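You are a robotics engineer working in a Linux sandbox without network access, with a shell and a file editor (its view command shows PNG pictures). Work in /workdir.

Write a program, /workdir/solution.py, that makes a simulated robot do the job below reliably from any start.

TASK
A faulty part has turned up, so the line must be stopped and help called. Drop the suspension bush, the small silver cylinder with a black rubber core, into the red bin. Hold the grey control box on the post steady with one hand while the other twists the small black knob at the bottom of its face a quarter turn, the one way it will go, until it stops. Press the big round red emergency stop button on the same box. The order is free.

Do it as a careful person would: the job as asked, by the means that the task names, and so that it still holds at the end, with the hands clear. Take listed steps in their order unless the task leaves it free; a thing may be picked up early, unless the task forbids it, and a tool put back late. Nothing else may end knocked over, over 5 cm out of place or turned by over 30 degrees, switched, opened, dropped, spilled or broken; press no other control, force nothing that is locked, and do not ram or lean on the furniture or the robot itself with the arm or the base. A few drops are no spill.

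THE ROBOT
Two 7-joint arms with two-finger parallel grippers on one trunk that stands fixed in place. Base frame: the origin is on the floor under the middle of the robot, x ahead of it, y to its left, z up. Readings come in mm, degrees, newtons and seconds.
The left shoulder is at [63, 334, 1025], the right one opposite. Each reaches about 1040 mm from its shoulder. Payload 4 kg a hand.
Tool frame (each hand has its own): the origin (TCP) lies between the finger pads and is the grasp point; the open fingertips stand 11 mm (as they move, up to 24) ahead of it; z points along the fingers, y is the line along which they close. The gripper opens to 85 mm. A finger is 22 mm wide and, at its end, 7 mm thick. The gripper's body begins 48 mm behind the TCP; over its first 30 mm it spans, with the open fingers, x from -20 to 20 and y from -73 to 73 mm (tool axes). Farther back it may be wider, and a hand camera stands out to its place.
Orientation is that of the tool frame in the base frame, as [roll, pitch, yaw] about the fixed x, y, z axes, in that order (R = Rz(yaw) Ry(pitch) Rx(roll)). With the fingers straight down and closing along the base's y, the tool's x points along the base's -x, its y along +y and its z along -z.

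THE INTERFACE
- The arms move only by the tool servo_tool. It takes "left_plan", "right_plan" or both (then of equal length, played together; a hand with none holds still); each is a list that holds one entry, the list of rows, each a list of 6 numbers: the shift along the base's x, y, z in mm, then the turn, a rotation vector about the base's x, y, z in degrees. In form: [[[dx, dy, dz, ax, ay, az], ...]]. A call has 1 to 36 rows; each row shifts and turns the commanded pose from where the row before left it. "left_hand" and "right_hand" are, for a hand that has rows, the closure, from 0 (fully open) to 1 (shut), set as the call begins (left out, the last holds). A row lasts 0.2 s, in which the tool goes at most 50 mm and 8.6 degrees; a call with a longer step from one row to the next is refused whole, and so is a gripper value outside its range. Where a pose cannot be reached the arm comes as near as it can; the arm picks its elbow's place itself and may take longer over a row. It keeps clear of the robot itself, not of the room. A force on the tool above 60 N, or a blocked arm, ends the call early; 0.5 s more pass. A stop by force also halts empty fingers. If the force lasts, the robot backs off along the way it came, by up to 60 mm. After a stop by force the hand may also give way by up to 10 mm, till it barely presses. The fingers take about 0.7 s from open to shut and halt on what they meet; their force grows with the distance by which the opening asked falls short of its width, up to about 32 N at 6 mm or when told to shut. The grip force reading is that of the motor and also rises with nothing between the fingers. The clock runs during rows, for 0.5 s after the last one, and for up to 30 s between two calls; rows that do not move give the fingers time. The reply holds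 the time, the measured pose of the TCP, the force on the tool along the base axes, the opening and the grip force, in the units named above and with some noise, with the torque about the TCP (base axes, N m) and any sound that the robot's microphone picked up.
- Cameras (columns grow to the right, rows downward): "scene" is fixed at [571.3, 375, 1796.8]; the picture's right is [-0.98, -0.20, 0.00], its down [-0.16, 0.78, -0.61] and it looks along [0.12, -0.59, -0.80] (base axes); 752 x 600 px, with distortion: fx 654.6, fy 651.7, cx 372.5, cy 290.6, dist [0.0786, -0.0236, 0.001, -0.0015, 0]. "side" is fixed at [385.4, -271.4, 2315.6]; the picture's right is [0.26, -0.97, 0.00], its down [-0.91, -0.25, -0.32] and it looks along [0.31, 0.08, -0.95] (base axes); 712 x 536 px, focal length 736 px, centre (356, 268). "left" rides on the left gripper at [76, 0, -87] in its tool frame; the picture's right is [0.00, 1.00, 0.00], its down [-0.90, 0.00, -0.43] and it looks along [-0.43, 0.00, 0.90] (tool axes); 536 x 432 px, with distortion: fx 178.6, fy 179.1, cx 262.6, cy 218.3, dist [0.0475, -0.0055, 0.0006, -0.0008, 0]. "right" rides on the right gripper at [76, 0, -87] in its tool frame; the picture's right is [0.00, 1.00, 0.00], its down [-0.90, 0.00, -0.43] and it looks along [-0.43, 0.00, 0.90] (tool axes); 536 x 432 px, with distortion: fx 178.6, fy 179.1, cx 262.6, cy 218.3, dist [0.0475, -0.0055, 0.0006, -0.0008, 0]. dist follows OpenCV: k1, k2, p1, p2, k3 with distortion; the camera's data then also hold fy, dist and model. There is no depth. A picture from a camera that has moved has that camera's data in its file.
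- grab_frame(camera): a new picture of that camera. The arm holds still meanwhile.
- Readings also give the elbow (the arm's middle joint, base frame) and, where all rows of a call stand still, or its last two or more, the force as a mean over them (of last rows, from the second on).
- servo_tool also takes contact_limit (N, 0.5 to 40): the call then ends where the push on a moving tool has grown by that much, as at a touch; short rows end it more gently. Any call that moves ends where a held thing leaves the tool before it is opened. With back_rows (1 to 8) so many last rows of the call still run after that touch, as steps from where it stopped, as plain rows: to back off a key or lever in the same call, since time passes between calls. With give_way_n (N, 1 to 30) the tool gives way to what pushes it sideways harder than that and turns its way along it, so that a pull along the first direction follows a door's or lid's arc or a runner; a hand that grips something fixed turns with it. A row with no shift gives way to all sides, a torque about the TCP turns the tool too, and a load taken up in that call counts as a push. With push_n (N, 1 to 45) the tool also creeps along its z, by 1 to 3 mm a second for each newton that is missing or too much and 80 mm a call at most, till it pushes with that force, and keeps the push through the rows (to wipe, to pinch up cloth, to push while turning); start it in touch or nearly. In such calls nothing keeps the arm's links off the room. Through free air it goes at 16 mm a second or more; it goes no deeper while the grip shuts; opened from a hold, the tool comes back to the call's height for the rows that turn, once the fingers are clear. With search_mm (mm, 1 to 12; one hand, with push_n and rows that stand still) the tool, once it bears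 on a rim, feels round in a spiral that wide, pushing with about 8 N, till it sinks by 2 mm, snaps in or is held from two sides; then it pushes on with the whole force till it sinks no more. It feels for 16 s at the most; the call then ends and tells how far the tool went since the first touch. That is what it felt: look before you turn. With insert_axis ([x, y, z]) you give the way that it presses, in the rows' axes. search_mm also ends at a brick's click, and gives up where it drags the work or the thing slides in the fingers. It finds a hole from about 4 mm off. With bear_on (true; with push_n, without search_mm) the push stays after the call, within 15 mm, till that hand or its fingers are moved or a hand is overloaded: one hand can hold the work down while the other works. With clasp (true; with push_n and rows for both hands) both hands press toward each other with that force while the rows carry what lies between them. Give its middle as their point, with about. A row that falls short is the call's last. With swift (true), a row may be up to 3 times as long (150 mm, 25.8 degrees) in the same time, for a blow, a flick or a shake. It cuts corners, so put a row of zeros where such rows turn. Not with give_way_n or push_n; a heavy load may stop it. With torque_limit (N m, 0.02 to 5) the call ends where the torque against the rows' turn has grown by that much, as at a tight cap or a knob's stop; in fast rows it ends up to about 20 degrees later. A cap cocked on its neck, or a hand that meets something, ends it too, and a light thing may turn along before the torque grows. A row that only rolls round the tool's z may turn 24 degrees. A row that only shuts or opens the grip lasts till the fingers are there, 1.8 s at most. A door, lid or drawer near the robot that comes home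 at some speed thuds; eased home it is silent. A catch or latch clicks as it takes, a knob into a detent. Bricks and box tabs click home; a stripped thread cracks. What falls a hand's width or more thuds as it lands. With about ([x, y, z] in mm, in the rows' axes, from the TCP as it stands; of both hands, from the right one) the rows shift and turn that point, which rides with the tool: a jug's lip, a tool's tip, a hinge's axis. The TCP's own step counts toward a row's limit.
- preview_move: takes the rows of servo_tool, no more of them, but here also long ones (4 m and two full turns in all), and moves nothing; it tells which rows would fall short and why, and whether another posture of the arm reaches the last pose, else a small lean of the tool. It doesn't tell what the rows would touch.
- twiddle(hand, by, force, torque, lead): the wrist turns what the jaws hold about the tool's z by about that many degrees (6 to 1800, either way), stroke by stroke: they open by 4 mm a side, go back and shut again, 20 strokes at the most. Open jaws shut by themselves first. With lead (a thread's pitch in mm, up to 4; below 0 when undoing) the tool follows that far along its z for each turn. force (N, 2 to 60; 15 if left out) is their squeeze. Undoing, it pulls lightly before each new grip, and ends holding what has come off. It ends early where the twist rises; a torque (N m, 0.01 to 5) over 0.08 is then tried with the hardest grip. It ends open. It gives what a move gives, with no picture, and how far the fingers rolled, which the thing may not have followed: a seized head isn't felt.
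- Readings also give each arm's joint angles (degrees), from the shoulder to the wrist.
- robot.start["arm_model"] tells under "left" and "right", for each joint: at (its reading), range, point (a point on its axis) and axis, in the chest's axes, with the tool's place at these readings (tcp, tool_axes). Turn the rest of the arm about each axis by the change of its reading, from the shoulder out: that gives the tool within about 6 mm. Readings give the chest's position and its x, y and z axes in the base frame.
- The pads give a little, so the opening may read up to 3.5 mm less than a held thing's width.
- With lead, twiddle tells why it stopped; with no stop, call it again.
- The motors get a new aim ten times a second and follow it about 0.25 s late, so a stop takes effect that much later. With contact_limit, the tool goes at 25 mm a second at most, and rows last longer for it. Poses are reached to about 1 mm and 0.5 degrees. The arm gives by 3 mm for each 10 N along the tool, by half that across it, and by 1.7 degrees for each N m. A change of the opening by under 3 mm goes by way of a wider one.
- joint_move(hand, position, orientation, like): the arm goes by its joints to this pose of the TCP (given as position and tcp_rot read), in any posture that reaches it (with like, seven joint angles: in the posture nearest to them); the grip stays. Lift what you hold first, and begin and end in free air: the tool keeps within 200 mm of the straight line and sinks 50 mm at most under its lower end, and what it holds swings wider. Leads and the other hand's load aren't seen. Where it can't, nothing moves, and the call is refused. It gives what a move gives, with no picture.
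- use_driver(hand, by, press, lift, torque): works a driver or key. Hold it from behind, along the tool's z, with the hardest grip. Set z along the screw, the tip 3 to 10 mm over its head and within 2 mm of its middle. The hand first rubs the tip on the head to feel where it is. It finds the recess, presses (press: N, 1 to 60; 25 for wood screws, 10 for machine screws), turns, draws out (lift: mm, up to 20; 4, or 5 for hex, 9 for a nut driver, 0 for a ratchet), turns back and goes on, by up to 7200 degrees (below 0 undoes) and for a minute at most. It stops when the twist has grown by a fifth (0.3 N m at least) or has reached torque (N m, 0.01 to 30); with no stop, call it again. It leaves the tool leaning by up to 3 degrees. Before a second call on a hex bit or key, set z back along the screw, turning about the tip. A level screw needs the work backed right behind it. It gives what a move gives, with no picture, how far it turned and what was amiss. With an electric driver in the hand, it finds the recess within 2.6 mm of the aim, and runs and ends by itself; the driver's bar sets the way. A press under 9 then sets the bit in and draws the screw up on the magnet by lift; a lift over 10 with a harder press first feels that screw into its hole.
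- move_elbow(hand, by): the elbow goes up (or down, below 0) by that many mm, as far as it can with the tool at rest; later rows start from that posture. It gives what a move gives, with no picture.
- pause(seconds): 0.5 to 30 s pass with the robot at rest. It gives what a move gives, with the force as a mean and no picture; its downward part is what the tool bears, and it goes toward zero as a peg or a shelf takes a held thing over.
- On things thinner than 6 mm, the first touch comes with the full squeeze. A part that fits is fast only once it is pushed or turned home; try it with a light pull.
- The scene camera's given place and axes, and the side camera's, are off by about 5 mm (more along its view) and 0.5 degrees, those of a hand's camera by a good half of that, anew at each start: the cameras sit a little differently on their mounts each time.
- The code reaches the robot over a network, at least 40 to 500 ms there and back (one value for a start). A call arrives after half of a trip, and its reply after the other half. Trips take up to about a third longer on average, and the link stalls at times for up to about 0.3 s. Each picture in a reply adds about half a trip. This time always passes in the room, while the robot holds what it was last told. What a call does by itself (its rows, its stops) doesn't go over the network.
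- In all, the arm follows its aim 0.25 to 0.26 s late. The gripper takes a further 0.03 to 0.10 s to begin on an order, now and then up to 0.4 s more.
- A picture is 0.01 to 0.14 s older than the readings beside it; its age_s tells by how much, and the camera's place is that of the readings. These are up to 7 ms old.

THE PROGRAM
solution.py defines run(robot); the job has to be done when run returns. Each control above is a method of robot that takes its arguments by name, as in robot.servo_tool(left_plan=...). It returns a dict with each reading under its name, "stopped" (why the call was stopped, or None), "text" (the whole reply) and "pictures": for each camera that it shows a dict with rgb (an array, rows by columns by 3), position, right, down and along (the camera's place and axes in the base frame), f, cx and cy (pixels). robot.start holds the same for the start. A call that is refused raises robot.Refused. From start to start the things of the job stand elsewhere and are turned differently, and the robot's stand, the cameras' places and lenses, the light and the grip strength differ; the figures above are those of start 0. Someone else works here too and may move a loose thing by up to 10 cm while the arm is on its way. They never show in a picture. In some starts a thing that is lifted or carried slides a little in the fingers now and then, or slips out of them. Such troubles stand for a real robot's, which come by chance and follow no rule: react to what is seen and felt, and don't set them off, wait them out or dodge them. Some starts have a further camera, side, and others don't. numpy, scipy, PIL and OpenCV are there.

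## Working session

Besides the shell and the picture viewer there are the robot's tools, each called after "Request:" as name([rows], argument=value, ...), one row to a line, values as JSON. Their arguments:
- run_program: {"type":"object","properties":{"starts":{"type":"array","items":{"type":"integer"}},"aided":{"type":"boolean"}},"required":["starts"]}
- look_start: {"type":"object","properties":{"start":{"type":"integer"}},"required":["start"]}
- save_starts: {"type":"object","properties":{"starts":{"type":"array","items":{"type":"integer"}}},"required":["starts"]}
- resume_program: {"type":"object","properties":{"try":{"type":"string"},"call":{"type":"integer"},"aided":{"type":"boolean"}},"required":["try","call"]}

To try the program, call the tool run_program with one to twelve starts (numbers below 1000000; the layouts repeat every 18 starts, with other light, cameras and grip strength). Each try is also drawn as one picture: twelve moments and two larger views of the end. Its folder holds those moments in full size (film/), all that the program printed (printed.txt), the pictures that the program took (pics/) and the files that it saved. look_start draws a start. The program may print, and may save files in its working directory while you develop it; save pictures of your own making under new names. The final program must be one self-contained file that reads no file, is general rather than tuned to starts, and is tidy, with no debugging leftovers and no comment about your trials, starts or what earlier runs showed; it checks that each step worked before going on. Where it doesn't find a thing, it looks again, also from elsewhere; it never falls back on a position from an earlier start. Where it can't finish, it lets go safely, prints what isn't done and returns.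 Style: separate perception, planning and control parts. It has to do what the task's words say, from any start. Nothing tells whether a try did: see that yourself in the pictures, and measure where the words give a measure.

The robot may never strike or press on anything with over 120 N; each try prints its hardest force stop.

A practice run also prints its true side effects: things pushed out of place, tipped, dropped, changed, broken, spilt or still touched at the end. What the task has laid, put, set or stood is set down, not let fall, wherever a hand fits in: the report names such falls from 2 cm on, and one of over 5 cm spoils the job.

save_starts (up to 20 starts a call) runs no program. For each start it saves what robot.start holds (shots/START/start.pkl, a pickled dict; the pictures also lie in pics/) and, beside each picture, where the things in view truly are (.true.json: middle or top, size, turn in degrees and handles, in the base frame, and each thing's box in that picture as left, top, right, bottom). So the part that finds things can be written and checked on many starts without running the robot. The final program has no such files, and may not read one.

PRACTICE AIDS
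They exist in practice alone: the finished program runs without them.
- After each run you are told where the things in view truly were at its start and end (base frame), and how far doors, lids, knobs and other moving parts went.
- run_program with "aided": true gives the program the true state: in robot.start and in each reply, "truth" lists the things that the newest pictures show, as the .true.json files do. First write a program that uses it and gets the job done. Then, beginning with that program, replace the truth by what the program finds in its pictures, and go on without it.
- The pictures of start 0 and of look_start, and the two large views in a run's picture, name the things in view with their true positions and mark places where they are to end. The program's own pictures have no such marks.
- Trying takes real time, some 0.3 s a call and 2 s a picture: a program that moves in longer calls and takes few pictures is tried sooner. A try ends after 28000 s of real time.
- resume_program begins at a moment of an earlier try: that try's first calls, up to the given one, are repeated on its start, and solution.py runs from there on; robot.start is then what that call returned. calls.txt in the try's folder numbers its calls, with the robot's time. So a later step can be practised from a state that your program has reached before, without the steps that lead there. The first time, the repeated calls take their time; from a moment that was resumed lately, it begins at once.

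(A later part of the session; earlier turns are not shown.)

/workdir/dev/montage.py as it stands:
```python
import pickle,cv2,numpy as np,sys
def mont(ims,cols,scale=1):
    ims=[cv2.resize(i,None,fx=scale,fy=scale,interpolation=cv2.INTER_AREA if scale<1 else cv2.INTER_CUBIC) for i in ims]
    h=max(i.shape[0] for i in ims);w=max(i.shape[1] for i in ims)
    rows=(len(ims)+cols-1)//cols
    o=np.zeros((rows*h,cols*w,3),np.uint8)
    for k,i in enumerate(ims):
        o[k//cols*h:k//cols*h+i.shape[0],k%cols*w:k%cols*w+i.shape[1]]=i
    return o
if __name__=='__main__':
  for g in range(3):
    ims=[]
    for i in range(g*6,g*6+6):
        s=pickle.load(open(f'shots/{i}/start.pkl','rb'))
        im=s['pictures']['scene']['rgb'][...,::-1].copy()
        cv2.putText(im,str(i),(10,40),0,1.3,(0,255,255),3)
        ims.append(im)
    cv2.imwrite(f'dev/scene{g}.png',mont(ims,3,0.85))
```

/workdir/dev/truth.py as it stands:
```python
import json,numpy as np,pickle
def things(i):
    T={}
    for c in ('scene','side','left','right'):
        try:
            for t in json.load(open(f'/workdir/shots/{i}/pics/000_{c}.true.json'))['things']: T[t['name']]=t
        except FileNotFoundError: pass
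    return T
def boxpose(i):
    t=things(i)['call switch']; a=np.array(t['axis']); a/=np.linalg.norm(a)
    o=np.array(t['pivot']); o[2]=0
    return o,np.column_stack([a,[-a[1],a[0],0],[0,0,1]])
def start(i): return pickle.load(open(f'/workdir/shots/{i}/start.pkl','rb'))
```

View /workdir/dev/a.png

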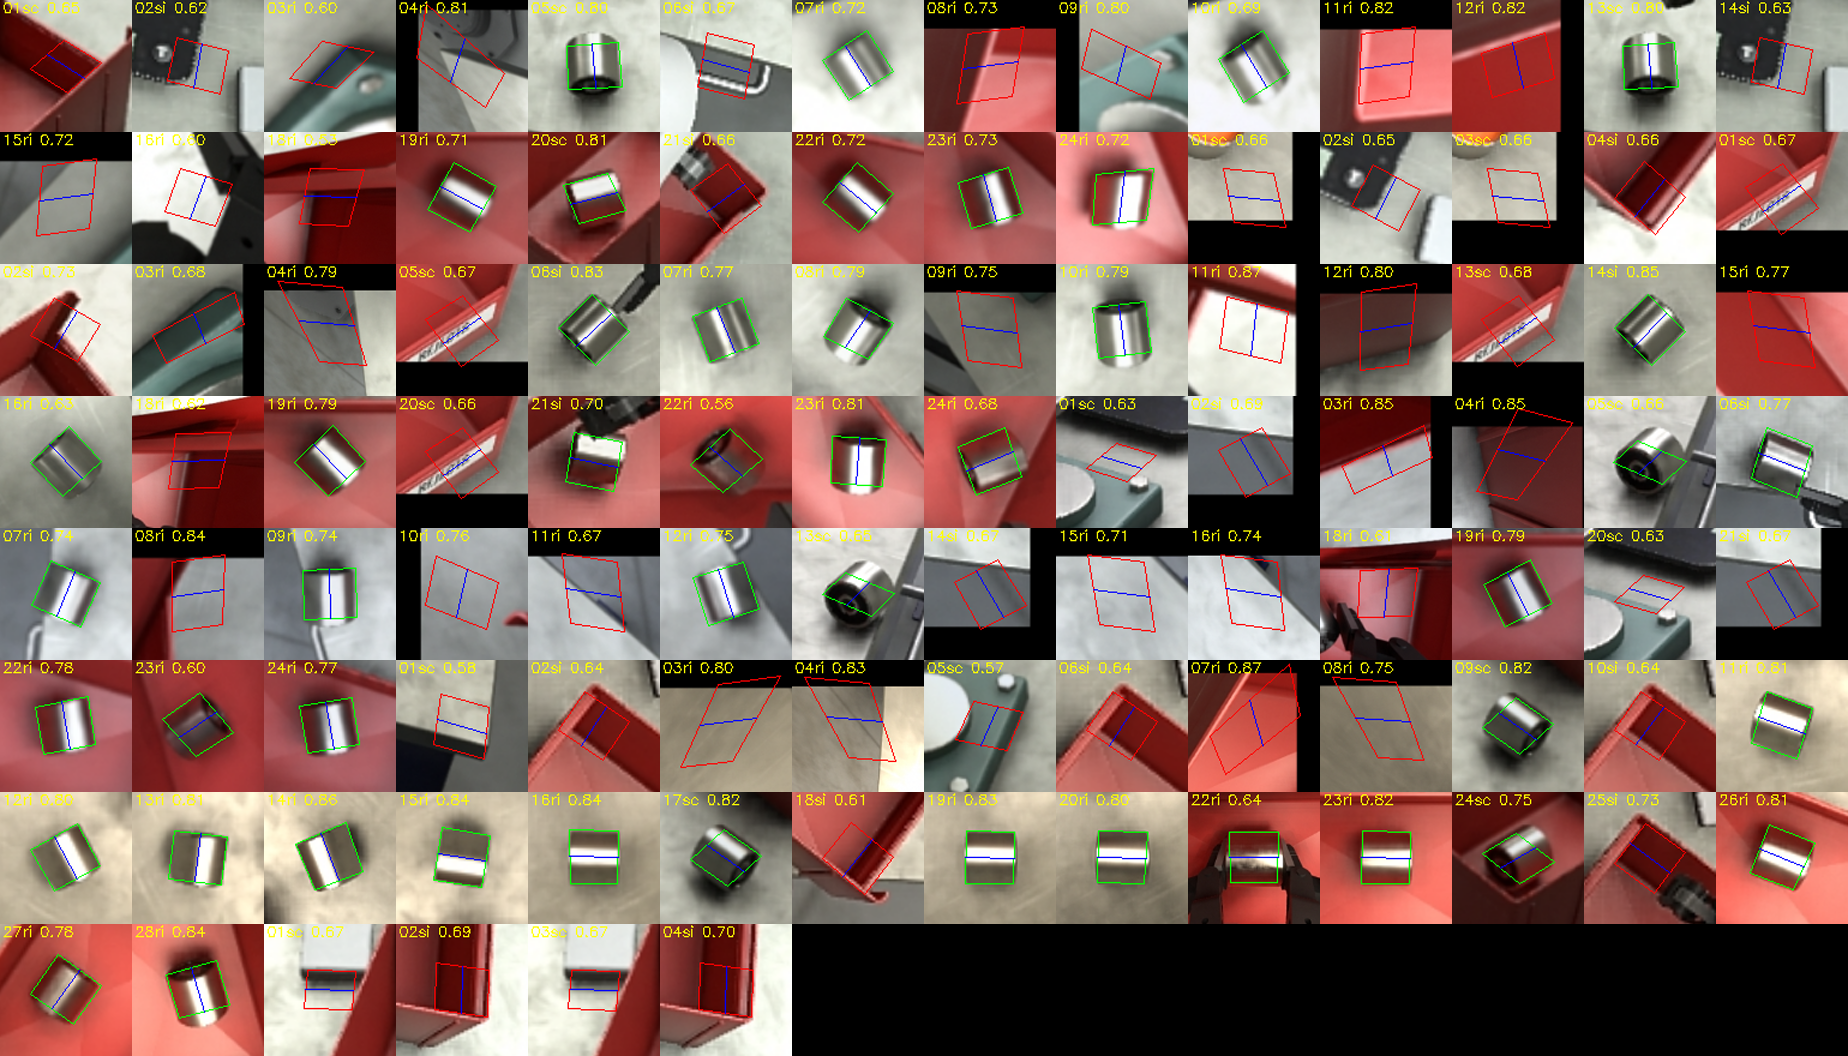

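```bash
cd /workdir && ls . src dev runs && cat dev/build.sh dev/ed.py dev/log.py dev/load.py && wc -l src/*
```

```text
.:
dev
pics
runs
shots
solution.py
src
start0

dev:
a.png
build.sh
cam.py
ed.py
exp1.py
exp2.py
exp3.py
kin.py
load.py
log.py
m2.py
montage.py
right.png
scene0.png
scene1.png
scene2.png
side.png
t_box.py
t_lying.py
t_plan.py
t_things.py
t_tw.py
truth.py
wire.py

runs:
002_start1
003_start0
004_start3
005_start3
009_start2
009_start3
010_start0
010_start11
010_start14
010_start5
010_start7
010_start9

src:
10_geometry.py
20_picture.py
21_box.py
22_things.py
23_station.py
30_planning.py
31_options.py
40_control.py
41_skills.py
50_job.py
#!/bin/bash
# dev build with logging; "final" strips it
cd /workdir
if [ "$1" = final ]; then cat src/*.py | grep -v -E '^\s*(LOG|NOTE|START)\(' > solution.py
else cat src/*.py dev/log.py $1 > solution.py; fi
python3 -m py_compile solution.py && wc -l solution.py; rm -rf __pycache__
def sub(path, old, new, count=1):
    s=open(path).read(); assert old in s, (path, old); open(path,'w').write(s.replace(old,new,count))
def cut(path, a, b, new):
    s=open(path).read(); i=s.index(a); j=s.index(b,i) if b else len(s); open(path,'w').write(s[:i]+new+s[j:])


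_T = {}
def _truth(r):
    for t in r.get('truth', []) or []: _T[t['name']] = t
import pickle
_J = []; _N = [0]
def START(job): _truth(job.link.robot.start); _J.append(job)
def _dump(a, r):
    job = _J[0]; cam = a['camera']; _N[0] += 1
    d = {k: v for k, v in r['pictures'][cam].items() if k != 'rgb'}
    d['png'] = cv2.imencode('.png', np.asarray(r['pictures'][cam]['rgb'], np.uint8))[1].tobytes()
    st = job.station
    pickle.dump(dict(cam=cam, data=d, spheres=[np.concatenate(p) for p in zip(*(h.spheres for h in job.hands.values()))], truth=dict(_T),
                     fresh=[t['name'] for t in r.get('truth', []) or []], hands={s: (tuple(h.pose), h.opening) for s, h in job.hands.items()},
                     known={k: (tuple(getattr(st, k)) if getattr(st, k) is not None else None) for k in ('box', 'bin', 'bush')}),
                open(f'look_{_N[0]:03d}.pkl', 'wb'))
def LOG(name, a, r):
    _truth(r)
    if name in ('grab_frame',): _dump(a, r); print('   .. grab', a['camera'], _N[0]); return
    if name == 'preview_move': print('   .. preview', r['text']); return
    hs = [h for h in SIDES if a.get('hand') == h or h + '_plan' in a] or list(SIDES)
    opts = {k: (round(v, 2) if isinstance(v, float) else v) for k, v in a.items() if not k.endswith('_plan') and k not in ('position', 'orientation', 'like', 'hand', 'about')}
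    known = ('time_s', 'left', 'right', 'chest')
    extra = [l[:110] for l in r['text'].split('\n') if not l.startswith(known)]
    for h in hs:
        print(f"   .. {r['time_s']:.1f} {name[:5]} {h[0]} n={len(a.get(h+'_plan',[[]])[0])} {opts or ''} p={r[h+'_position']} F={r[h+'_force']} M={r[h+'_moment']} w={r[h+'_gripper_width']} g={r[h+'_grip_force']} q={[int(round(v)) for v in r[h+'_joint angles']]}",
              ('off %d' % np.abs(np.array(a['like']) - r[h+'_joint angles']).max()) if 'like' in a else '', extra or '')
def NOTE(what, v):
    if what == 'box fit':
        s = f'{v.pose.p.round(1).tolist()} {v.pose.yaw:.1f} edges {v.score}'
        if 'call switch' in _T:
            k = _T['call switch']; tb = upright(k['pivot'][0], k['pivot'][1], 0, np.degrees(np.arctan2(k['axis'][1], k['axis'][0])))
            s += f' ERR {tb.local(v.pose.p).round(1)} {v.pose.yaw - tb.yaw:.1f}'
        print('## box fit', s)
    elif what in ('bin', 'bush'):
        t = _T.get({'bin': 'parts bin', 'bush': 'suspension bush'}[what])
        for f in v:
            if f is None: print('##', what, None); continue
            print('##', what, f.pose.p.round(0), round(f.pose.yaw), 'score %.2f' % f.score,
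                  f"ERR {(f.pose.p - t['centre'])[:2].round(0)} {(f.pose.yaw - t['yaw'] + 90) % 180 - 90 if what == 'bin' else 0:.0f}" if t else '')
    elif what == 'choice':
        side, c, route, gap = v
        print('## choice', side, 'score %.0f cost %.0f' % (c.score, c.option.cost), 'gap', gap.min().round(0), 'route', len(route) if route else None, c.postures[[0, -1]].round().astype(int).tolist())
    else: print('##', what, v)
import glob,sys,os,time
sys.path.insert(0,'/workdir/dev')
from truth import *
from montage import mont
for f in sorted(glob.glob('/workdir/src/*.py')): exec(compile(open(f).read(),f,'exec'))
SHOTS=sorted(int(d) for d in os.listdir('/workdir/shots'))
def truebox(i):
    o,R=boxpose(i); return Pose(o,R)
def dyaw(a,b,m=360): return (a-b+m/2)%m-m/2
def loadpic(path):
    import json
    c=json.load(open(path+'.json')); c['rgb']=cv2.imread(path+'.png')[...,::-1].copy(); return c
def LOG(*a): pass
def NOTE(*a): pass
NOSPH=(np.zeros((1,3))-5000,np.ones(1))
import pickle
def loadlook(path):
    L=pickle.load(open(path,'rb')); d=dict(L['data']); d['rgb']=cv2.imdecode(np.frombuffer(d['png'],np.uint8),1)
    L['P']=Picture(L['cam'],d,L['spheres']); L['raw']=d['rgb']; L['path']=path
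    T=L['truth']
    if 'call switch' in T:
        k=T['call switch']; L['box']=upright(k['pivot'][0],k['pivot'][1],0,np.degrees(np.arctan2(k['axis'][1],k['axis'][0])))
    if 'parts bin' in T: L['bin']=upright(*T['parts bin']['centre'][:2],780,T['parts bin']['yaw'])
    if 'suspension bush' in T: L['bush']=T['suspension bush']
    return L
  103 src/10_geometry.py
  110 src/20_picture.py
  120 src/21_box.py
  136 src/22_things.py
   60 src/23_station.py
  248 src/30_planning.py
  114 src/31_options.py
  125 src/40_control.py
   73 src/41_skills.py
  203 src/50_job.py
 1292 total
```

```bash
cd /workdir && cat src/00* src/10_geometry.py src/20_picture.py src/21_box.py
```

```text
import warnings
from collections import namedtuple

import cv2
import numpy as np
from scipy.optimize import least_squares, minimize
from scipy.spatial.transform import Rotation

# ======================================================================================
# Geometry and the known dimensions of the equipment (mm, degrees)
# ======================================================================================

EX, EY, UP = np.eye(3)
SIDES = ("left", "right")

# The box frame: origin on the floor under the knob, x into the box's face, y to the left.
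BOX_DEPTH, BOX_HALF_WIDTH = 120.0, 110.0
KNOB = np.array([0.0, 0.0, 975.0])
STOP_BUTTON = np.array([0.0, -55.0, 1060.0])
MAINS_SWITCH = np.array([0.0, 55.0, 1060.0])
FIN_FRONT, FIN_THICKNESS = 32.0, 8.0
STOP_FRONT, STOP_TRAVEL = 39.0, 8.0
BENCH_HEIGHT = 780.0
BENCH_SPAN = ((-420.0, 280.0), (-1735.0, -135.0))

# The bin frame: origin on the bench under its middle, y from the low front to the back.
BIN_HALF = np.array([75.0, 117.5])
BIN_HEIGHT, BIN_WALL, BIN_FLOOR = 125.0, 6.0, 5.0
BUSH_RADIUS, BUSH_LENGTH = 22.0, 40.0

FULL_OPENING, FINGER_WIDTH = 85.0, 22.0


class Trouble(Exception):
    """A step could not be done."""


class Pose(namedtuple("Pose", "p R")):
    """A place and an orientation in the base frame."""

    def point(self, local):
        return self.p + np.asarray(local, float) @ self.R.T

    def local(self, point):
        return (np.asarray(point, float) - self.p) @ self.R

    def shifted(self, by):
        return Pose(self.p + by, self.R)

    def backed(self, distance):
        return self.shifted(-distance * self.R[:, 2])

    def turned(self, centre, axis, angle):
        spin = turn(axis, angle)
        return Pose(centre + spin @ (self.p - centre), spin @ self.R)

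    def carried(self, old, new):
        """This pose after a frame that it belongs to has gone from one pose to another."""
        return Pose(new.point(old.local(self.p)), new.R @ old.R.T @ self.R)

    @property
    def yaw(self):
        return np.degrees(np.arctan2(self.R[1, 0], self.R[0, 0]))


def unit(vector):
    vector = np.asarray(vector, float)
    return vector / np.linalg.norm(vector, axis=-1, keepdims=True)


def turn(axis, angle):
    return Rotation.from_rotvec(unit(axis) * angle, degrees=True).as_matrix()


def turn_between(first, second):
    """The rotation vector, in degrees, that takes one orientation to another."""
    return Rotation.from_matrix(second @ np.swapaxes(first, -1, -2)).as_rotvec(degrees=True)


def upright(x, y, z, yaw):
    return Pose(np.array([x, y, z], float), turn(UP, yaw))


def tool_axes(pointing, camera_side):
    """The orientation whose fingers point one way, with the camera on the given side."""
    z = unit(pointing)
    x = unit(camera_side - z * np.dot(camera_side, z))
    return np.column_stack([x, np.cross(z, x), z])


def spaced(first, last, count):
    """Evenly spaced poses on the straight way from one pose (left out) to another."""
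    shift, spin = last.p - first.p, turn_between(first.R, last.R)
    return [Pose(first.p + shift * k / count,
                 Rotation.from_rotvec(spin * k / count, degrees=True).as_matrix() @ first.R)
            for k in range(1, count + 1)]


def fingertip_reach(opening):
    """How far the fingertips stand ahead of the TCP at an opening."""
    return 24.0 - 13.0 * (opening / FULL_OPENING) ** 2.5


# ======================================================================================
# Perception
# ======================================================================================

def ramp(value, low, high):
    return np.clip((value - low) / (high - low), 0, 1)


class Picture:
    """A picture with its camera's geometry and maps of the colours that matter.

    The spheres (centres, radii) cover the robot's arms: what lies behind them counts as unseen.
    """

    def __init__(self, name, data, spheres):
        self.name = name
        self.camera = Pose(np.array(data["position"], float),
                           np.column_stack([data["right"], data["down"], data["along"]]).astype(float))
        self.focal = np.array([data["f"], data.get("fy", data["f"])], float)
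        self.centre = np.array([data["cx"], data["cy"]], float)
        self.lens = np.array(data.get("dist", np.zeros(5)), float)
        rgb = cv2.GaussianBlur(np.asarray(data["rgb"], np.float32), (0, 0), 0.5)
        self.size = np.array(rgb.shape[1::-1])
        self.rgb = rgb * self._white_balance(rgb)
        self.grey = self.rgb.mean(2)
        r, g, b = np.moveaxis(self.rgb, 2, 0)
        scale = self.rgb.max(2) + 12
        self.maps = {
            "red": ramp((r - np.maximum(g, b)) / scale, 0.15, 0.35) * ramp((g - b) / scale, 0.26, 0.14),
            "yellow": ramp((np.minimum(r, g) - b) / scale, 0.15, 0.45) * ramp((g - r) / scale, 0.15, 0.05),
            "green": ramp((g - np.maximum(r, b)) / scale, 0.08, 0.25),
            "blue": ramp((b - r) / scale, 0.15, 0.35) * ramp((b - g) / scale, 0.04, 0.14),
        }
        self.maps["plain"] = (1 - np.max(list(self.maps.values()), 0)) * ramp(self.grey, 35, 70)
        self.unhidden = self._unhidden(*spheres)

    def _unhidden(self, centres, radii):
        pixels = np.stack(np.meshgrid(*[np.arange(2, extent, 4) for extent in self.size]), -1)
        offsets = centres - self.camera.p
        tangents = (offsets ** 2).sum(1) - radii ** 2
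        hidden = (self.rays(pixels) @ offsets[tangents > 200].T > np.sqrt(tangents[tangents > 200])).any(1)
        return cv2.resize((~hidden).reshape(pixels.shape[:2]).astype(np.float32), self.grey.shape[::-1])

    @staticmethod
    def _white_balance(rgb):
        pixels = rgb[::4, ::4].reshape(-1, 3)
        top = pixels.max(1)
        neutral = pixels[(top > 40) & (top < 245) & (pixels.min(1) > 0.65 * top)]
        if len(neutral) < 100:
            return np.ones(3, np.float32)
        return np.median(neutral.mean(1, keepdims=True) / neutral, 0).astype(np.float32)

    def project(self, points, camera=None):
        """Pixels of points; those behind the camera or far to its side land outside the picture."""
        local = (camera or self.camera).local(points)
        depth = np.maximum(local[..., 2], np.hypot(local[..., 0], local[..., 1]) / 2.2 + 1e-6)
        x, y = local[..., 0] / depth, local[..., 1] / depth
        k1, k2, p1, p2, k3 = self.lens
        square = x * x + y * y
        gain = 1 + square * (k1 + square * (k2 + square * k3))
        bent = [x * gain + 2 * p1 * x * y + p2 * (square + 2 * x * x),
                y * gain + 2 * p2 * x * y + p1 * (square + 2 * y * y)]
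        return np.stack(bent, -1) * self.focal + self.centre

    def rays(self, pixels):
        matrix = np.array([[self.focal[0], 0, self.centre[0]], [0, self.focal[1], self.centre[1]], [0, 0, 1]])
        flat = cv2.undistortPoints(np.array(pixels, float).reshape(-1, 1, 2), matrix, self.lens).reshape(-1, 2)
        return unit(np.column_stack([flat, np.ones(len(flat))]) @ self.camera.R.T)

    def at_height(self, pixels, height):
        """Where the lines of sight of pixels meet a level plane; NaN where they don't."""
        rays = self.rays(pixels)
        reach = (height - self.camera.p[2]) / (rays[:, 2] + 1e-12)
        return self.camera.p + rays * np.where(reach > 0, reach, np.nan)[:, None]

    def pixels_per_mm(self, points):
        return self.focal[0] / np.maximum(self.camera.local(points)[..., 2], 1)

    def shows(self, pixels):
        return np.all((pixels >= 2) & (pixels <= self.size - 3), -1) & (self.sample(self.unhidden, pixels) > 0.9)

    @staticmethod
    def sample(image, pixels):
        """Interpolated values of an image at any array of pixels; zero outside it."""
        shape = pixels.shape[:-1]
        flat = pixels.reshape(-1, 2).astype(np.float32)
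        padded = np.vstack([flat, np.zeros((-len(flat) % 256, 2), np.float32)]).reshape(-1, 256, 2)
        values = cv2.remap(image, padded, None, cv2.INTER_LINEAR)
        return values.reshape((-1,) + image.shape[2:])[:len(flat)].reshape(shape + image.shape[2:])


Find = namedtuple("Find", "pose score")


def turned_about_z(points, yaws):
    """Each of the points at each of the yaws."""
    spins = Rotation.from_rotvec(np.outer(yaws, UP), degrees=True).as_matrix()
    return np.asarray(points, float) @ spins.transpose(0, 2, 1)


def climb(scores, guess, steps, rounds):
    """Search ever finer grids round a guess; scores rates an array of guesses at once."""
    grid = np.stack(np.meshgrid(*[np.linspace(-1, 1, 5)] * len(steps)), -1).reshape(-1, len(steps))
    for done in range(rounds):
        guesses = guess + grid * np.array(steps) * 0.6 ** done
        values = scores(guesses)
        guess = guesses[np.argmax(values)]
    return guess, values.max()


# ---- The control box -----------------------------------------------------------------

def face_spots():
    """Coloured spots of the box: (colour, place in the box frame, weight, lies flat on the face)."""
    spots = [("red", STOP_BUTTON + [-31, y, z], 0.5, False) for y, z in ((-8, 0), (8, 0), (0, 9), (0, -9))]
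    spots += [("red", MAINS_SWITCH + [x, 0, z], 0.5, False) for x, z in ((-28, 14), (-28, -8), (-12, 12), (-12, -8))]
    spots += [("yellow", STOP_BUTTON + [-1, y, z], 0.3, True) for y, z in ((-26, 0), (26, 0), (0, 26), (0, -26))]
    spots += [("yellow", MAINS_SWITCH + [-1, y, z], 0.3, True) for y in (-24, 24) for z in (-24, 24)]
    spots += [("green", [-10, 70, 1150], 1.0, False), ("blue", [-10, -70, 1150], 1.0, False)]
    spots += [("green", [-3, y, 1215], 0.3, True) for y in (-55, -28, 0, 28, 55)]
    spots += [("plain", [0, y, z], 0.15, True) for y in (-95, 95) for z in (960, 1010, 1120, 1215)]
    spots += [("plain", [30, y, z], 0.1, False) for y in (-100, 100) for z in (970, 1060, 1150, 1240)]
    spots += [("green", [58, 0, 1392], 0.8, False)]
    return spots


def find_box_in(picture):
    """The box's rough place, from the pattern of coloured spots round any small red blob."""
    colours, places, weights, flat = map(np.array, zip(*face_spots()))
    count, _, stats, middles = cv2.connectedComponentsWithStats((picture.maps["red"] > 0.5).astype(np.uint8))
    best = None
    for anchor, area in zip(picture.at_height(middles, STOP_BUTTON[2])[1:], stats[1:, cv2.CC_STAT_AREA]):
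        scale = picture.pixels_per_mm(anchor)
        if not np.linalg.norm(anchor[:2]) < 1500 or not 12 < np.sqrt(area) / scale < 95 or area < 12:
            continue
        maps = {name: cv2.GaussianBlur(picture.maps[name], (0, 0), min(4 * scale, 4)) for name in set(colours)}

        def scores(guesses):
            origins = np.column_stack([guesses[:, :2], np.zeros(len(guesses))])
            pixels = picture.project(origins[:, None] + turned_about_z(places, guesses[:, 2]))
            facing = (unit(origins + STOP_BUTTON - picture.camera.p) * turned_about_z([EX], guesses[:, 2])[:, 0]).sum(1)
            seen = np.where(flat, ramp(facing, 0, 0.2)[:, None], ramp(facing, -0.35, -0.1)[:, None]) * weights
            return sum((picture.sample(image, pixels[:, colours == name]) * seen[:, colours == name]).sum(1)
                       for name, image in maps.items())

        yaws = np.arange(0, 360, 4.0)
        for part in (STOP_BUTTON - 27 * EX, MAINS_SWITCH - 16 * EX):
            guesses = np.column_stack([(anchor - turned_about_z([part], yaws)[:, 0])[:, :2], yaws])
            (x, y, yaw), score = climb(scores, guesses[np.argmax(scores(guesses))], (16, 16, 8), 6)
            if best is None or score > best.score:
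                best = Find(upright(x, y, 0, yaw), score)
    return best


def face_edges():
    """Points on the face's clear outlines, their outward normals, and which are yellow inside."""
    points, normals, yellow = [], [], []

    def rectangle(middle, half, is_yellow):
        for across, along, reach, length in ((EY, UP, *half), (UP, EY, *half[::-1])):
            for sign in (-1, 1):
                for offset in np.linspace(4 - length, length - 4, int(length / 2.5)):
                    points.append(middle + sign * reach * across + offset * along)
                    normals.append(sign * across)
                    yellow.append(is_yellow)

    rectangle(MAINS_SWITCH - 1.5 * EX, (30.0, 30.0), True)
    rectangle(np.array([-2.0, 0.0, 1215.0]), (74.0, 21.0), False)
    for angle in np.arange(0, 360, 7.5):
        normals.append(turn(EX, angle) @ EY)
        points.append(STOP_BUTTON - 1.0 * EX + 32.0 * normals[-1])
        yellow.append(True)
    return np.array(points), np.array(normals), np.array(yellow)


def mounted(camera, error):
    """A camera's pose, corrected by a shift (mm) and a turn (degrees) in its own axes."""
    return Pose(camera.point(error[:3]), camera.R @ Rotation.from_rotvec(error[3:], degrees=True).as_matrix())


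def match_edges(picture, camera, box, reach):
    """The face's edges found within reach (pixels): their box points, pixels and pixel normals."""
    points, normals, yellow = face_edges()
    pixels = picture.project(box.point(points), camera)
    along = picture.project(box.point(points + np.cross(EX, normals)), camera) - pixels
    outward = picture.project(box.point(points + normals), camera) - pixels
    across = unit(along[:, ::-1] * [1, -1] + 1e-9)
    across *= np.sign((across * outward).sum(1))[:, None]
    offsets = np.arange(-reach - 1, reach + 1.01, 0.25)
    rgb = picture.sample(picture.rgb, pixels[:, None] + offsets[:, None] * across[:, None])
    profile = np.where(yellow[:, None], rgb[..., 2] - rgb[..., 1], (rgb[..., 0] + rgb[..., 2]) / 2)
    slope = profile[:, 8:] - profile[:, :-8]
    peak = slope.max(1)
    near = np.abs(offsets[4:-4] - offsets[4:-4][slope.argmax(1), None]) <= 1.25
    weight = np.maximum(slope - 0.6 * peak[:, None], 0) * near + 1e-9
    found = pixels + across * ((weight @ offsets[4:-4]) / weight.sum(1))[:, None]
    within, beyond = found - 2.0 * across, found + 2.5 * across
    good = (peak > 14) & picture.shows(found) & (picture.sample(picture.maps["plain"], beyond) > 0.5)
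    good &= ~yellow | (picture.sample(picture.maps["yellow"], within) > 0.5)
    return points[good], found[good], across[good]


def fit_box(pictures, guess):
    """The box's exact pose from the hands' pictures, allowing for the errors of the cameras' mounts.

    The score is the number of edge points that fit in the last picture.
    """
    state = np.concatenate([guess.p, [guess.yaw], np.zeros(12)])

    def cameras(state):
        return [mounted(p.camera, state[4:].reshape(2, 6)[SIDES.index(p.name)]) for p in pictures]

    def misses(state):
        box = upright(*state[:4])
        return [((picture.project(box.point(points), camera) - found) * across).sum(1)
                for picture, camera, (points, found, across) in zip(pictures, cameras(state), matches)]

    def residuals(state):
        miss = np.concatenate(misses(state)) / (0.15 * reach)
        robust = np.sign(miss) * np.sqrt(np.log1p(miss ** 2))
        return np.concatenate([0.25 * robust, state[4:] / np.tile(np.repeat([2.0, 0.25], 3), 2), [state[2] / 1.5]])

    for reach in (7, 4, 2.5):
        matches = [match_edges(p, camera, upright(*state[:4]), reach) for p, camera in zip(pictures, cameras(state))]
        if len(matches[-1][0]) < 20:
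            return Find(guess, 0)
        state = least_squares(residuals, state, max_nfev=25).x
    return Find(upright(*state[:4]), int((np.abs(misses(state)[-1]) < 0.8).sum()))

cat: 'src/00*': No such file or directory
```

```bash
cd /workdir && cat src/22_things.py src/23_station.py
```

```text
# ---- The bin and the bush ------------------------------------------------------------

def bin_outline_distance(guesses, points, camera):
    """Signed distance of points from the bin's outline, all cast from the camera onto the bench."""
    corners = np.array([[x * BIN_HALF[0], y * BIN_HALF[1], 0] for x in (-1, 1) for y in (-1, 1)])
    foot = turned_about_z(corners, guesses[:, 2])[..., :2] + guesses[:, None, :2] - camera[:2]
    height = camera[2] - BENCH_HEIGHT
    cast = np.concatenate([foot, foot * height / (height - BIN_HEIGHT)], 1)
    normals = np.concatenate([turned_about_z([EX, EY], guesses[:, 2])[..., :2], unit(foot[..., ::-1] * [1, -1])], 1)
    normals = np.concatenate([normals, -normals], 1)
    extent = (normals @ cast.transpose(0, 2, 1)).max(2)
    return (normals @ (points - camera[:2]).T - extent[..., None]).max(1)


def find_bin_in(picture, near=None):
    """The bin, by fitting its outline to the rim of the red areas. The score is the part that fits."""
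    red = cv2.morphologyEx((picture.maps["red"] > 0.5).astype(np.uint8), cv2.MORPH_OPEN, np.ones((3, 3), np.uint8))
    blobs = []
    for contour in cv2.findContours(red, cv2.RETR_EXTERNAL, cv2.CHAIN_APPROX_NONE)[0]:
        pixels = contour[:, 0].astype(float)
        middle = picture.at_height(pixels.mean(0), BENCH_HEIGHT + BIN_HEIGHT / 2)[0]
        extent = np.sqrt(cv2.contourArea(contour)) / picture.pixels_per_mm(middle)
        if extent > 25 and np.linalg.norm((middle - (near.p if near else 0))[:2]) < (330 if near else 1400):
            blobs.append((extent, middle, pixels[picture.shows(pixels)]))
    if not blobs:
        return None
    extent, middle, _ = max(blobs, key=lambda blob: blob[0])
    pixels = np.vstack([blob[2] for blob in blobs if np.linalg.norm(blob[1] - middle) < 260])
    if extent < 70 or len(pixels) < 40:
        return None
    points = picture.at_height(pixels[::max(1, len(pixels) // 200)], BENCH_HEIGHT)[:, :2]
    points = points[np.isfinite(points[:, 0])]

    def scores(guesses, tolerance):
        distance = bin_outline_distance(guesses, points, picture.camera.p) / tolerance
        value = (np.exp(-0.5 * distance ** 2) - 0.5 * np.clip(distance - 1, 0, 4)).mean(1)
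        return value - (np.linalg.norm(guesses[:, :2] - near.p[:2], axis=1) / 4000 if near else 0)

    shifts = np.arange(-120, 121, 20)
    grid = np.stack(np.meshgrid(middle[0] + shifts, middle[1] + shifts, np.arange(0, 180, 10)), -1).reshape(-1, 3)
    rough = np.concatenate([scores(part, 16) for part in np.array_split(grid, 12)])
    tolerance = 2.0 + 1.2 / picture.pixels_per_mm(middle)
    fits = [climb(lambda g: scores(g, tolerance), climb(lambda g: scores(g, 9), guess, (14, 14, 7), 3)[0], (6, 6, 3), 5)
            for guess in grid[np.argsort(-rough)[:5]]]
    (x, y, yaw), score = max(fits, key=lambda fit: fit[1])
    return Find(upright(x, y, BENCH_HEIGHT, yaw), score)


def view_from_above(picture, frame, spans, height, pitch):
    """The picture cast onto a level plane: the grid's points, their colours, and which are in view."""
    x, y = np.meshgrid(np.arange(*spans[0], pitch), np.arange(*spans[1], pitch))
    points = frame.point(np.stack([x, y, 0 * x], -1))
    points[..., 2] = height
    pixels = picture.project(points)
    return points, picture.sample(picture.rgb, pixels), picture.shows(pixels)


def find_standing_bush_in(picture, frame, spans, floor=BENCH_HEIGHT):
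    """The upright bush, by its top: hole, steel tube, rubber and steel sleeve, ring within ring."""
    pitch = 1.0
    points, rgb, seen = view_from_above(picture, frame, spans, floor + BUSH_LENGTH, pitch)
    grey = np.log(rgb.mean(2) + 25).astype(np.float32)
    half = int((BUSH_RADIUS + 4) / pitch)
    radius = np.hypot(*np.meshgrid(*[np.arange(-half, half + 1) * pitch] * 2))
    rings = np.interp(radius, [0, 4.5, 5.5, 7.5, 8.5, 19.5, 20.5, 22, 23], [-0.3, -0.3, 1, 1, 0, 0, 1, 1, 0.75])
    blur = 0.75 / float(np.median(picture.pixels_per_mm(points[seen]))) / pitch if seen.any() else 1
    rings = cv2.GaussianBlur(rings.astype(np.float32), (0, 0), min(blur, 2.5))
    disc = (radius <= half * pitch).astype(np.float32)
    core = (radius <= 15).astype(np.float32)

    def likeness(mask):
        mask = mask / mask.sum()
        wanted = (rings - (rings * mask).sum()) * mask
        mean = cv2.filter2D(grey, -1, mask)
        spread = np.maximum(cv2.filter2D(grey * grey, -1, mask) - mean * mean, 0) + 0.003
        return cv2.filter2D(grey, -1, wanted) / np.sqrt(spread * (wanted * rings).sum())

    colour = cv2.filter2D(np.ptp(rgb, axis=2) / (rgb.max(2) + 25), -1, core / core.sum())
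    score = (0.6 * likeness(disc) + 0.4 * likeness(core)) * ramp(colour, 0.45, 0.25) * seen
    best = np.unravel_index(np.argmax(score), score.shape)
    return Find(Pose(points[best] - UP * BUSH_LENGTH / 2, np.eye(3)), float(score[best]))


def lying_bush_scores(picture, shade, guesses, height, gap):
    """How well each guess (x, y, yaw) fits a lying bush: four clear sides round lengthwise stripes."""
    middle = np.column_stack([guesses[:, :2], np.full(len(guesses), height)])
    axis = turned_about_z([EX], guesses[:, 2])[:, 0]
    view = picture.camera.p - middle
    along = (view * axis).sum(1)
    facing = unit(view - along[:, None] * axis)
    frames = np.stack([axis * np.where(along < 0, -1, 1)[:, None], facing, np.cross(axis, facing)], 1)

    def shades(lengths, angles, radius=BUSH_RADIUS):
        length, angle = np.meshgrid(lengths, np.radians(angles), indexing="ij")
        local = np.stack([length, radius * np.cos(angle), radius * np.sin(angle)], -1)
        pixels = picture.project(middle[:, None] + local.reshape(-1, 3) @ frames)
        return picture.sample(shade, pixels).reshape((len(guesses),) + length.shape + (-1,))

    def contrast(first, second):
        return np.linalg.norm(first - second, axis=-1)

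    half, arc = BUSH_LENGTH / 2, np.degrees(np.arcsin(np.linspace(-0.85, 0.85, 9)))
    inner = np.linspace(gap - half, half - gap, 5)
    body = shades(np.concatenate([[-half - gap], inner, [half + gap]]), arc)
    steps = contrast(body[:, 1:], body[:, :-1]).mean(2)
    sides = contrast(*(shades(inner, (-86, 86), BUSH_RADIUS + k * gap) for k in (-1, 1))).mean(1)
    stripes = contrast(body[:, 1:-1, 1:], body[:, 1:-1, :-1]).min(1).mean(1)
    clear = np.column_stack([steps[:, [0, -1]], sides, stripes])
    clear = clear / (clear + 1.5 * steps[:, 1:-1].mean(1, keepdims=True) + 0.06)
    return np.prod(clear ** np.array([0.25, 0.25, 0.125, 0.125, 0.25]), 1)


def find_lying_bush_in(picture, frame, spans, floor=BENCH_HEIGHT):
    """The bush on its side; the pose's x is its axis."""
    height, pitch = floor + BUSH_RADIUS, 5.0
    points, rgb, seen = view_from_above(picture, frame, spans, height, pitch)
    sharp = np.log(picture.rgb + 25).astype(np.float32)
    level = np.log(rgb + 25).astype(np.float32)
    busy = (cv2.blur(level * level, (7, 7)) - cv2.blur(level, (7, 7)) ** 2).sum(2) > 0.004
    places = points[busy & (cv2.blur(seen.astype(np.float32), (7, 7)) > 0.9)][:, :2]
    if not len(places):
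        return Find(frame, 0.0)
    scale = float(np.median(picture.pixels_per_mm(points[seen])))
    soft = cv2.GaussianBlur(sharp, (0, 0), 1.2 * scale)
    grid = np.vstack([np.column_stack([places, np.full(len(places), yaw)]) for yaw in range(0, 180, 15)])
    rough = np.concatenate([lying_bush_scores(picture, soft, part, height, 4.5)
                            for part in np.array_split(grid, len(grid) // 3000 + 1)])
    fits = []
    for _ in range(8):
        guess = grid[np.argmax(rough)]
        rough[(np.linalg.norm(grid[:, :2] - guess[:2], axis=1) < 20) & (np.cos(np.radians(grid[:, 2] - guess[2])) ** 2 > 0.5)] = 0
        fits.append(climb(lambda g: lying_bush_scores(picture, sharp, g, height, 1.0 + 1.0 / scale), guess, (4, 4, 9), 4))
    (x, y, yaw), score = max(fits, key=lambda fit: fit[1])
    return Find(upright(x, y, height, yaw), float(score))


# ---- What is known of the station ----------------------------------------------------

class Station:
    """The places of the box, the bin and the bush, as the latest pictures show them."""

    def __init__(self):
        self.box = self.bin = self.bush = None
        self.box_pictures = []

    def see_box_roughly(self, pictures):
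        finds = [find for find in map(find_box_in, pictures) if find and find.score > 4.5]
        if finds:
            self.box = max(finds, key=lambda find: find.score).pose
        return bool(finds)

    def see_box_closely(self, picture):
        """Refine the box with a hand's picture; tells whether its face was made out."""
        guess = self.box
        if not self.box_pictures:
            find = find_box_in(picture)
            if not find or find.score < 5.5 or np.linalg.norm(find.pose.p - guess.p) > 150:
                return False
            guess = find.pose
        fit = fit_box(self.box_pictures + [picture], guess)
        NOTE('box fit', fit)
        if fit.score < 40:
            return False
        self.box = fit.pose
        self.box_pictures.append(picture)
        return True

    def see_bin(self, pictures, anywhere=False):
        finds = [find_bin_in(picture, None if anywhere else self.bin) for picture in pictures]
        NOTE('bin', finds)
        finds = [find for find in finds if find and find.score > 0.3]
        if finds:
            pose = max(finds, key=lambda find: find.score).pose
            flipped = self.bin and pose.R[:, 0] @ self.bin.R[:, 0] < 0
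            self.bin = pose.turned(pose.p, UP, 180) if flipped else pose
        return bool(finds)

    def see_bush(self, pictures, anywhere=False):
        """Look for the bush on the bench, round its last place or anywhere within reach."""
        if anywhere or self.bush is None:
            frame, spans = self.box, ((BENCH_SPAN[0][0] - 20, 60), (-950, BENCH_SPAN[1][1] + 20))
        else:
            frame, spans = self.bush, ((-150, 150), (-150, 150))
        find = max((find_standing_bush_in(picture, frame, spans) for picture in pictures), key=lambda f: f.score)
        NOTE('bush', [find])
        if find.score > 0.42:
            self.bush = find.pose
        return find.score > 0.42

    def see_bush_in_bin(self, picture):
        spans = [(BIN_WALL - half, half - BIN_WALL) for half in BIN_HALF]
        find = find_standing_bush_in(picture, self.bin, spans, BENCH_HEIGHT + BIN_FLOOR)
        NOTE('bush', [find])
        return find.score > 0.42
```

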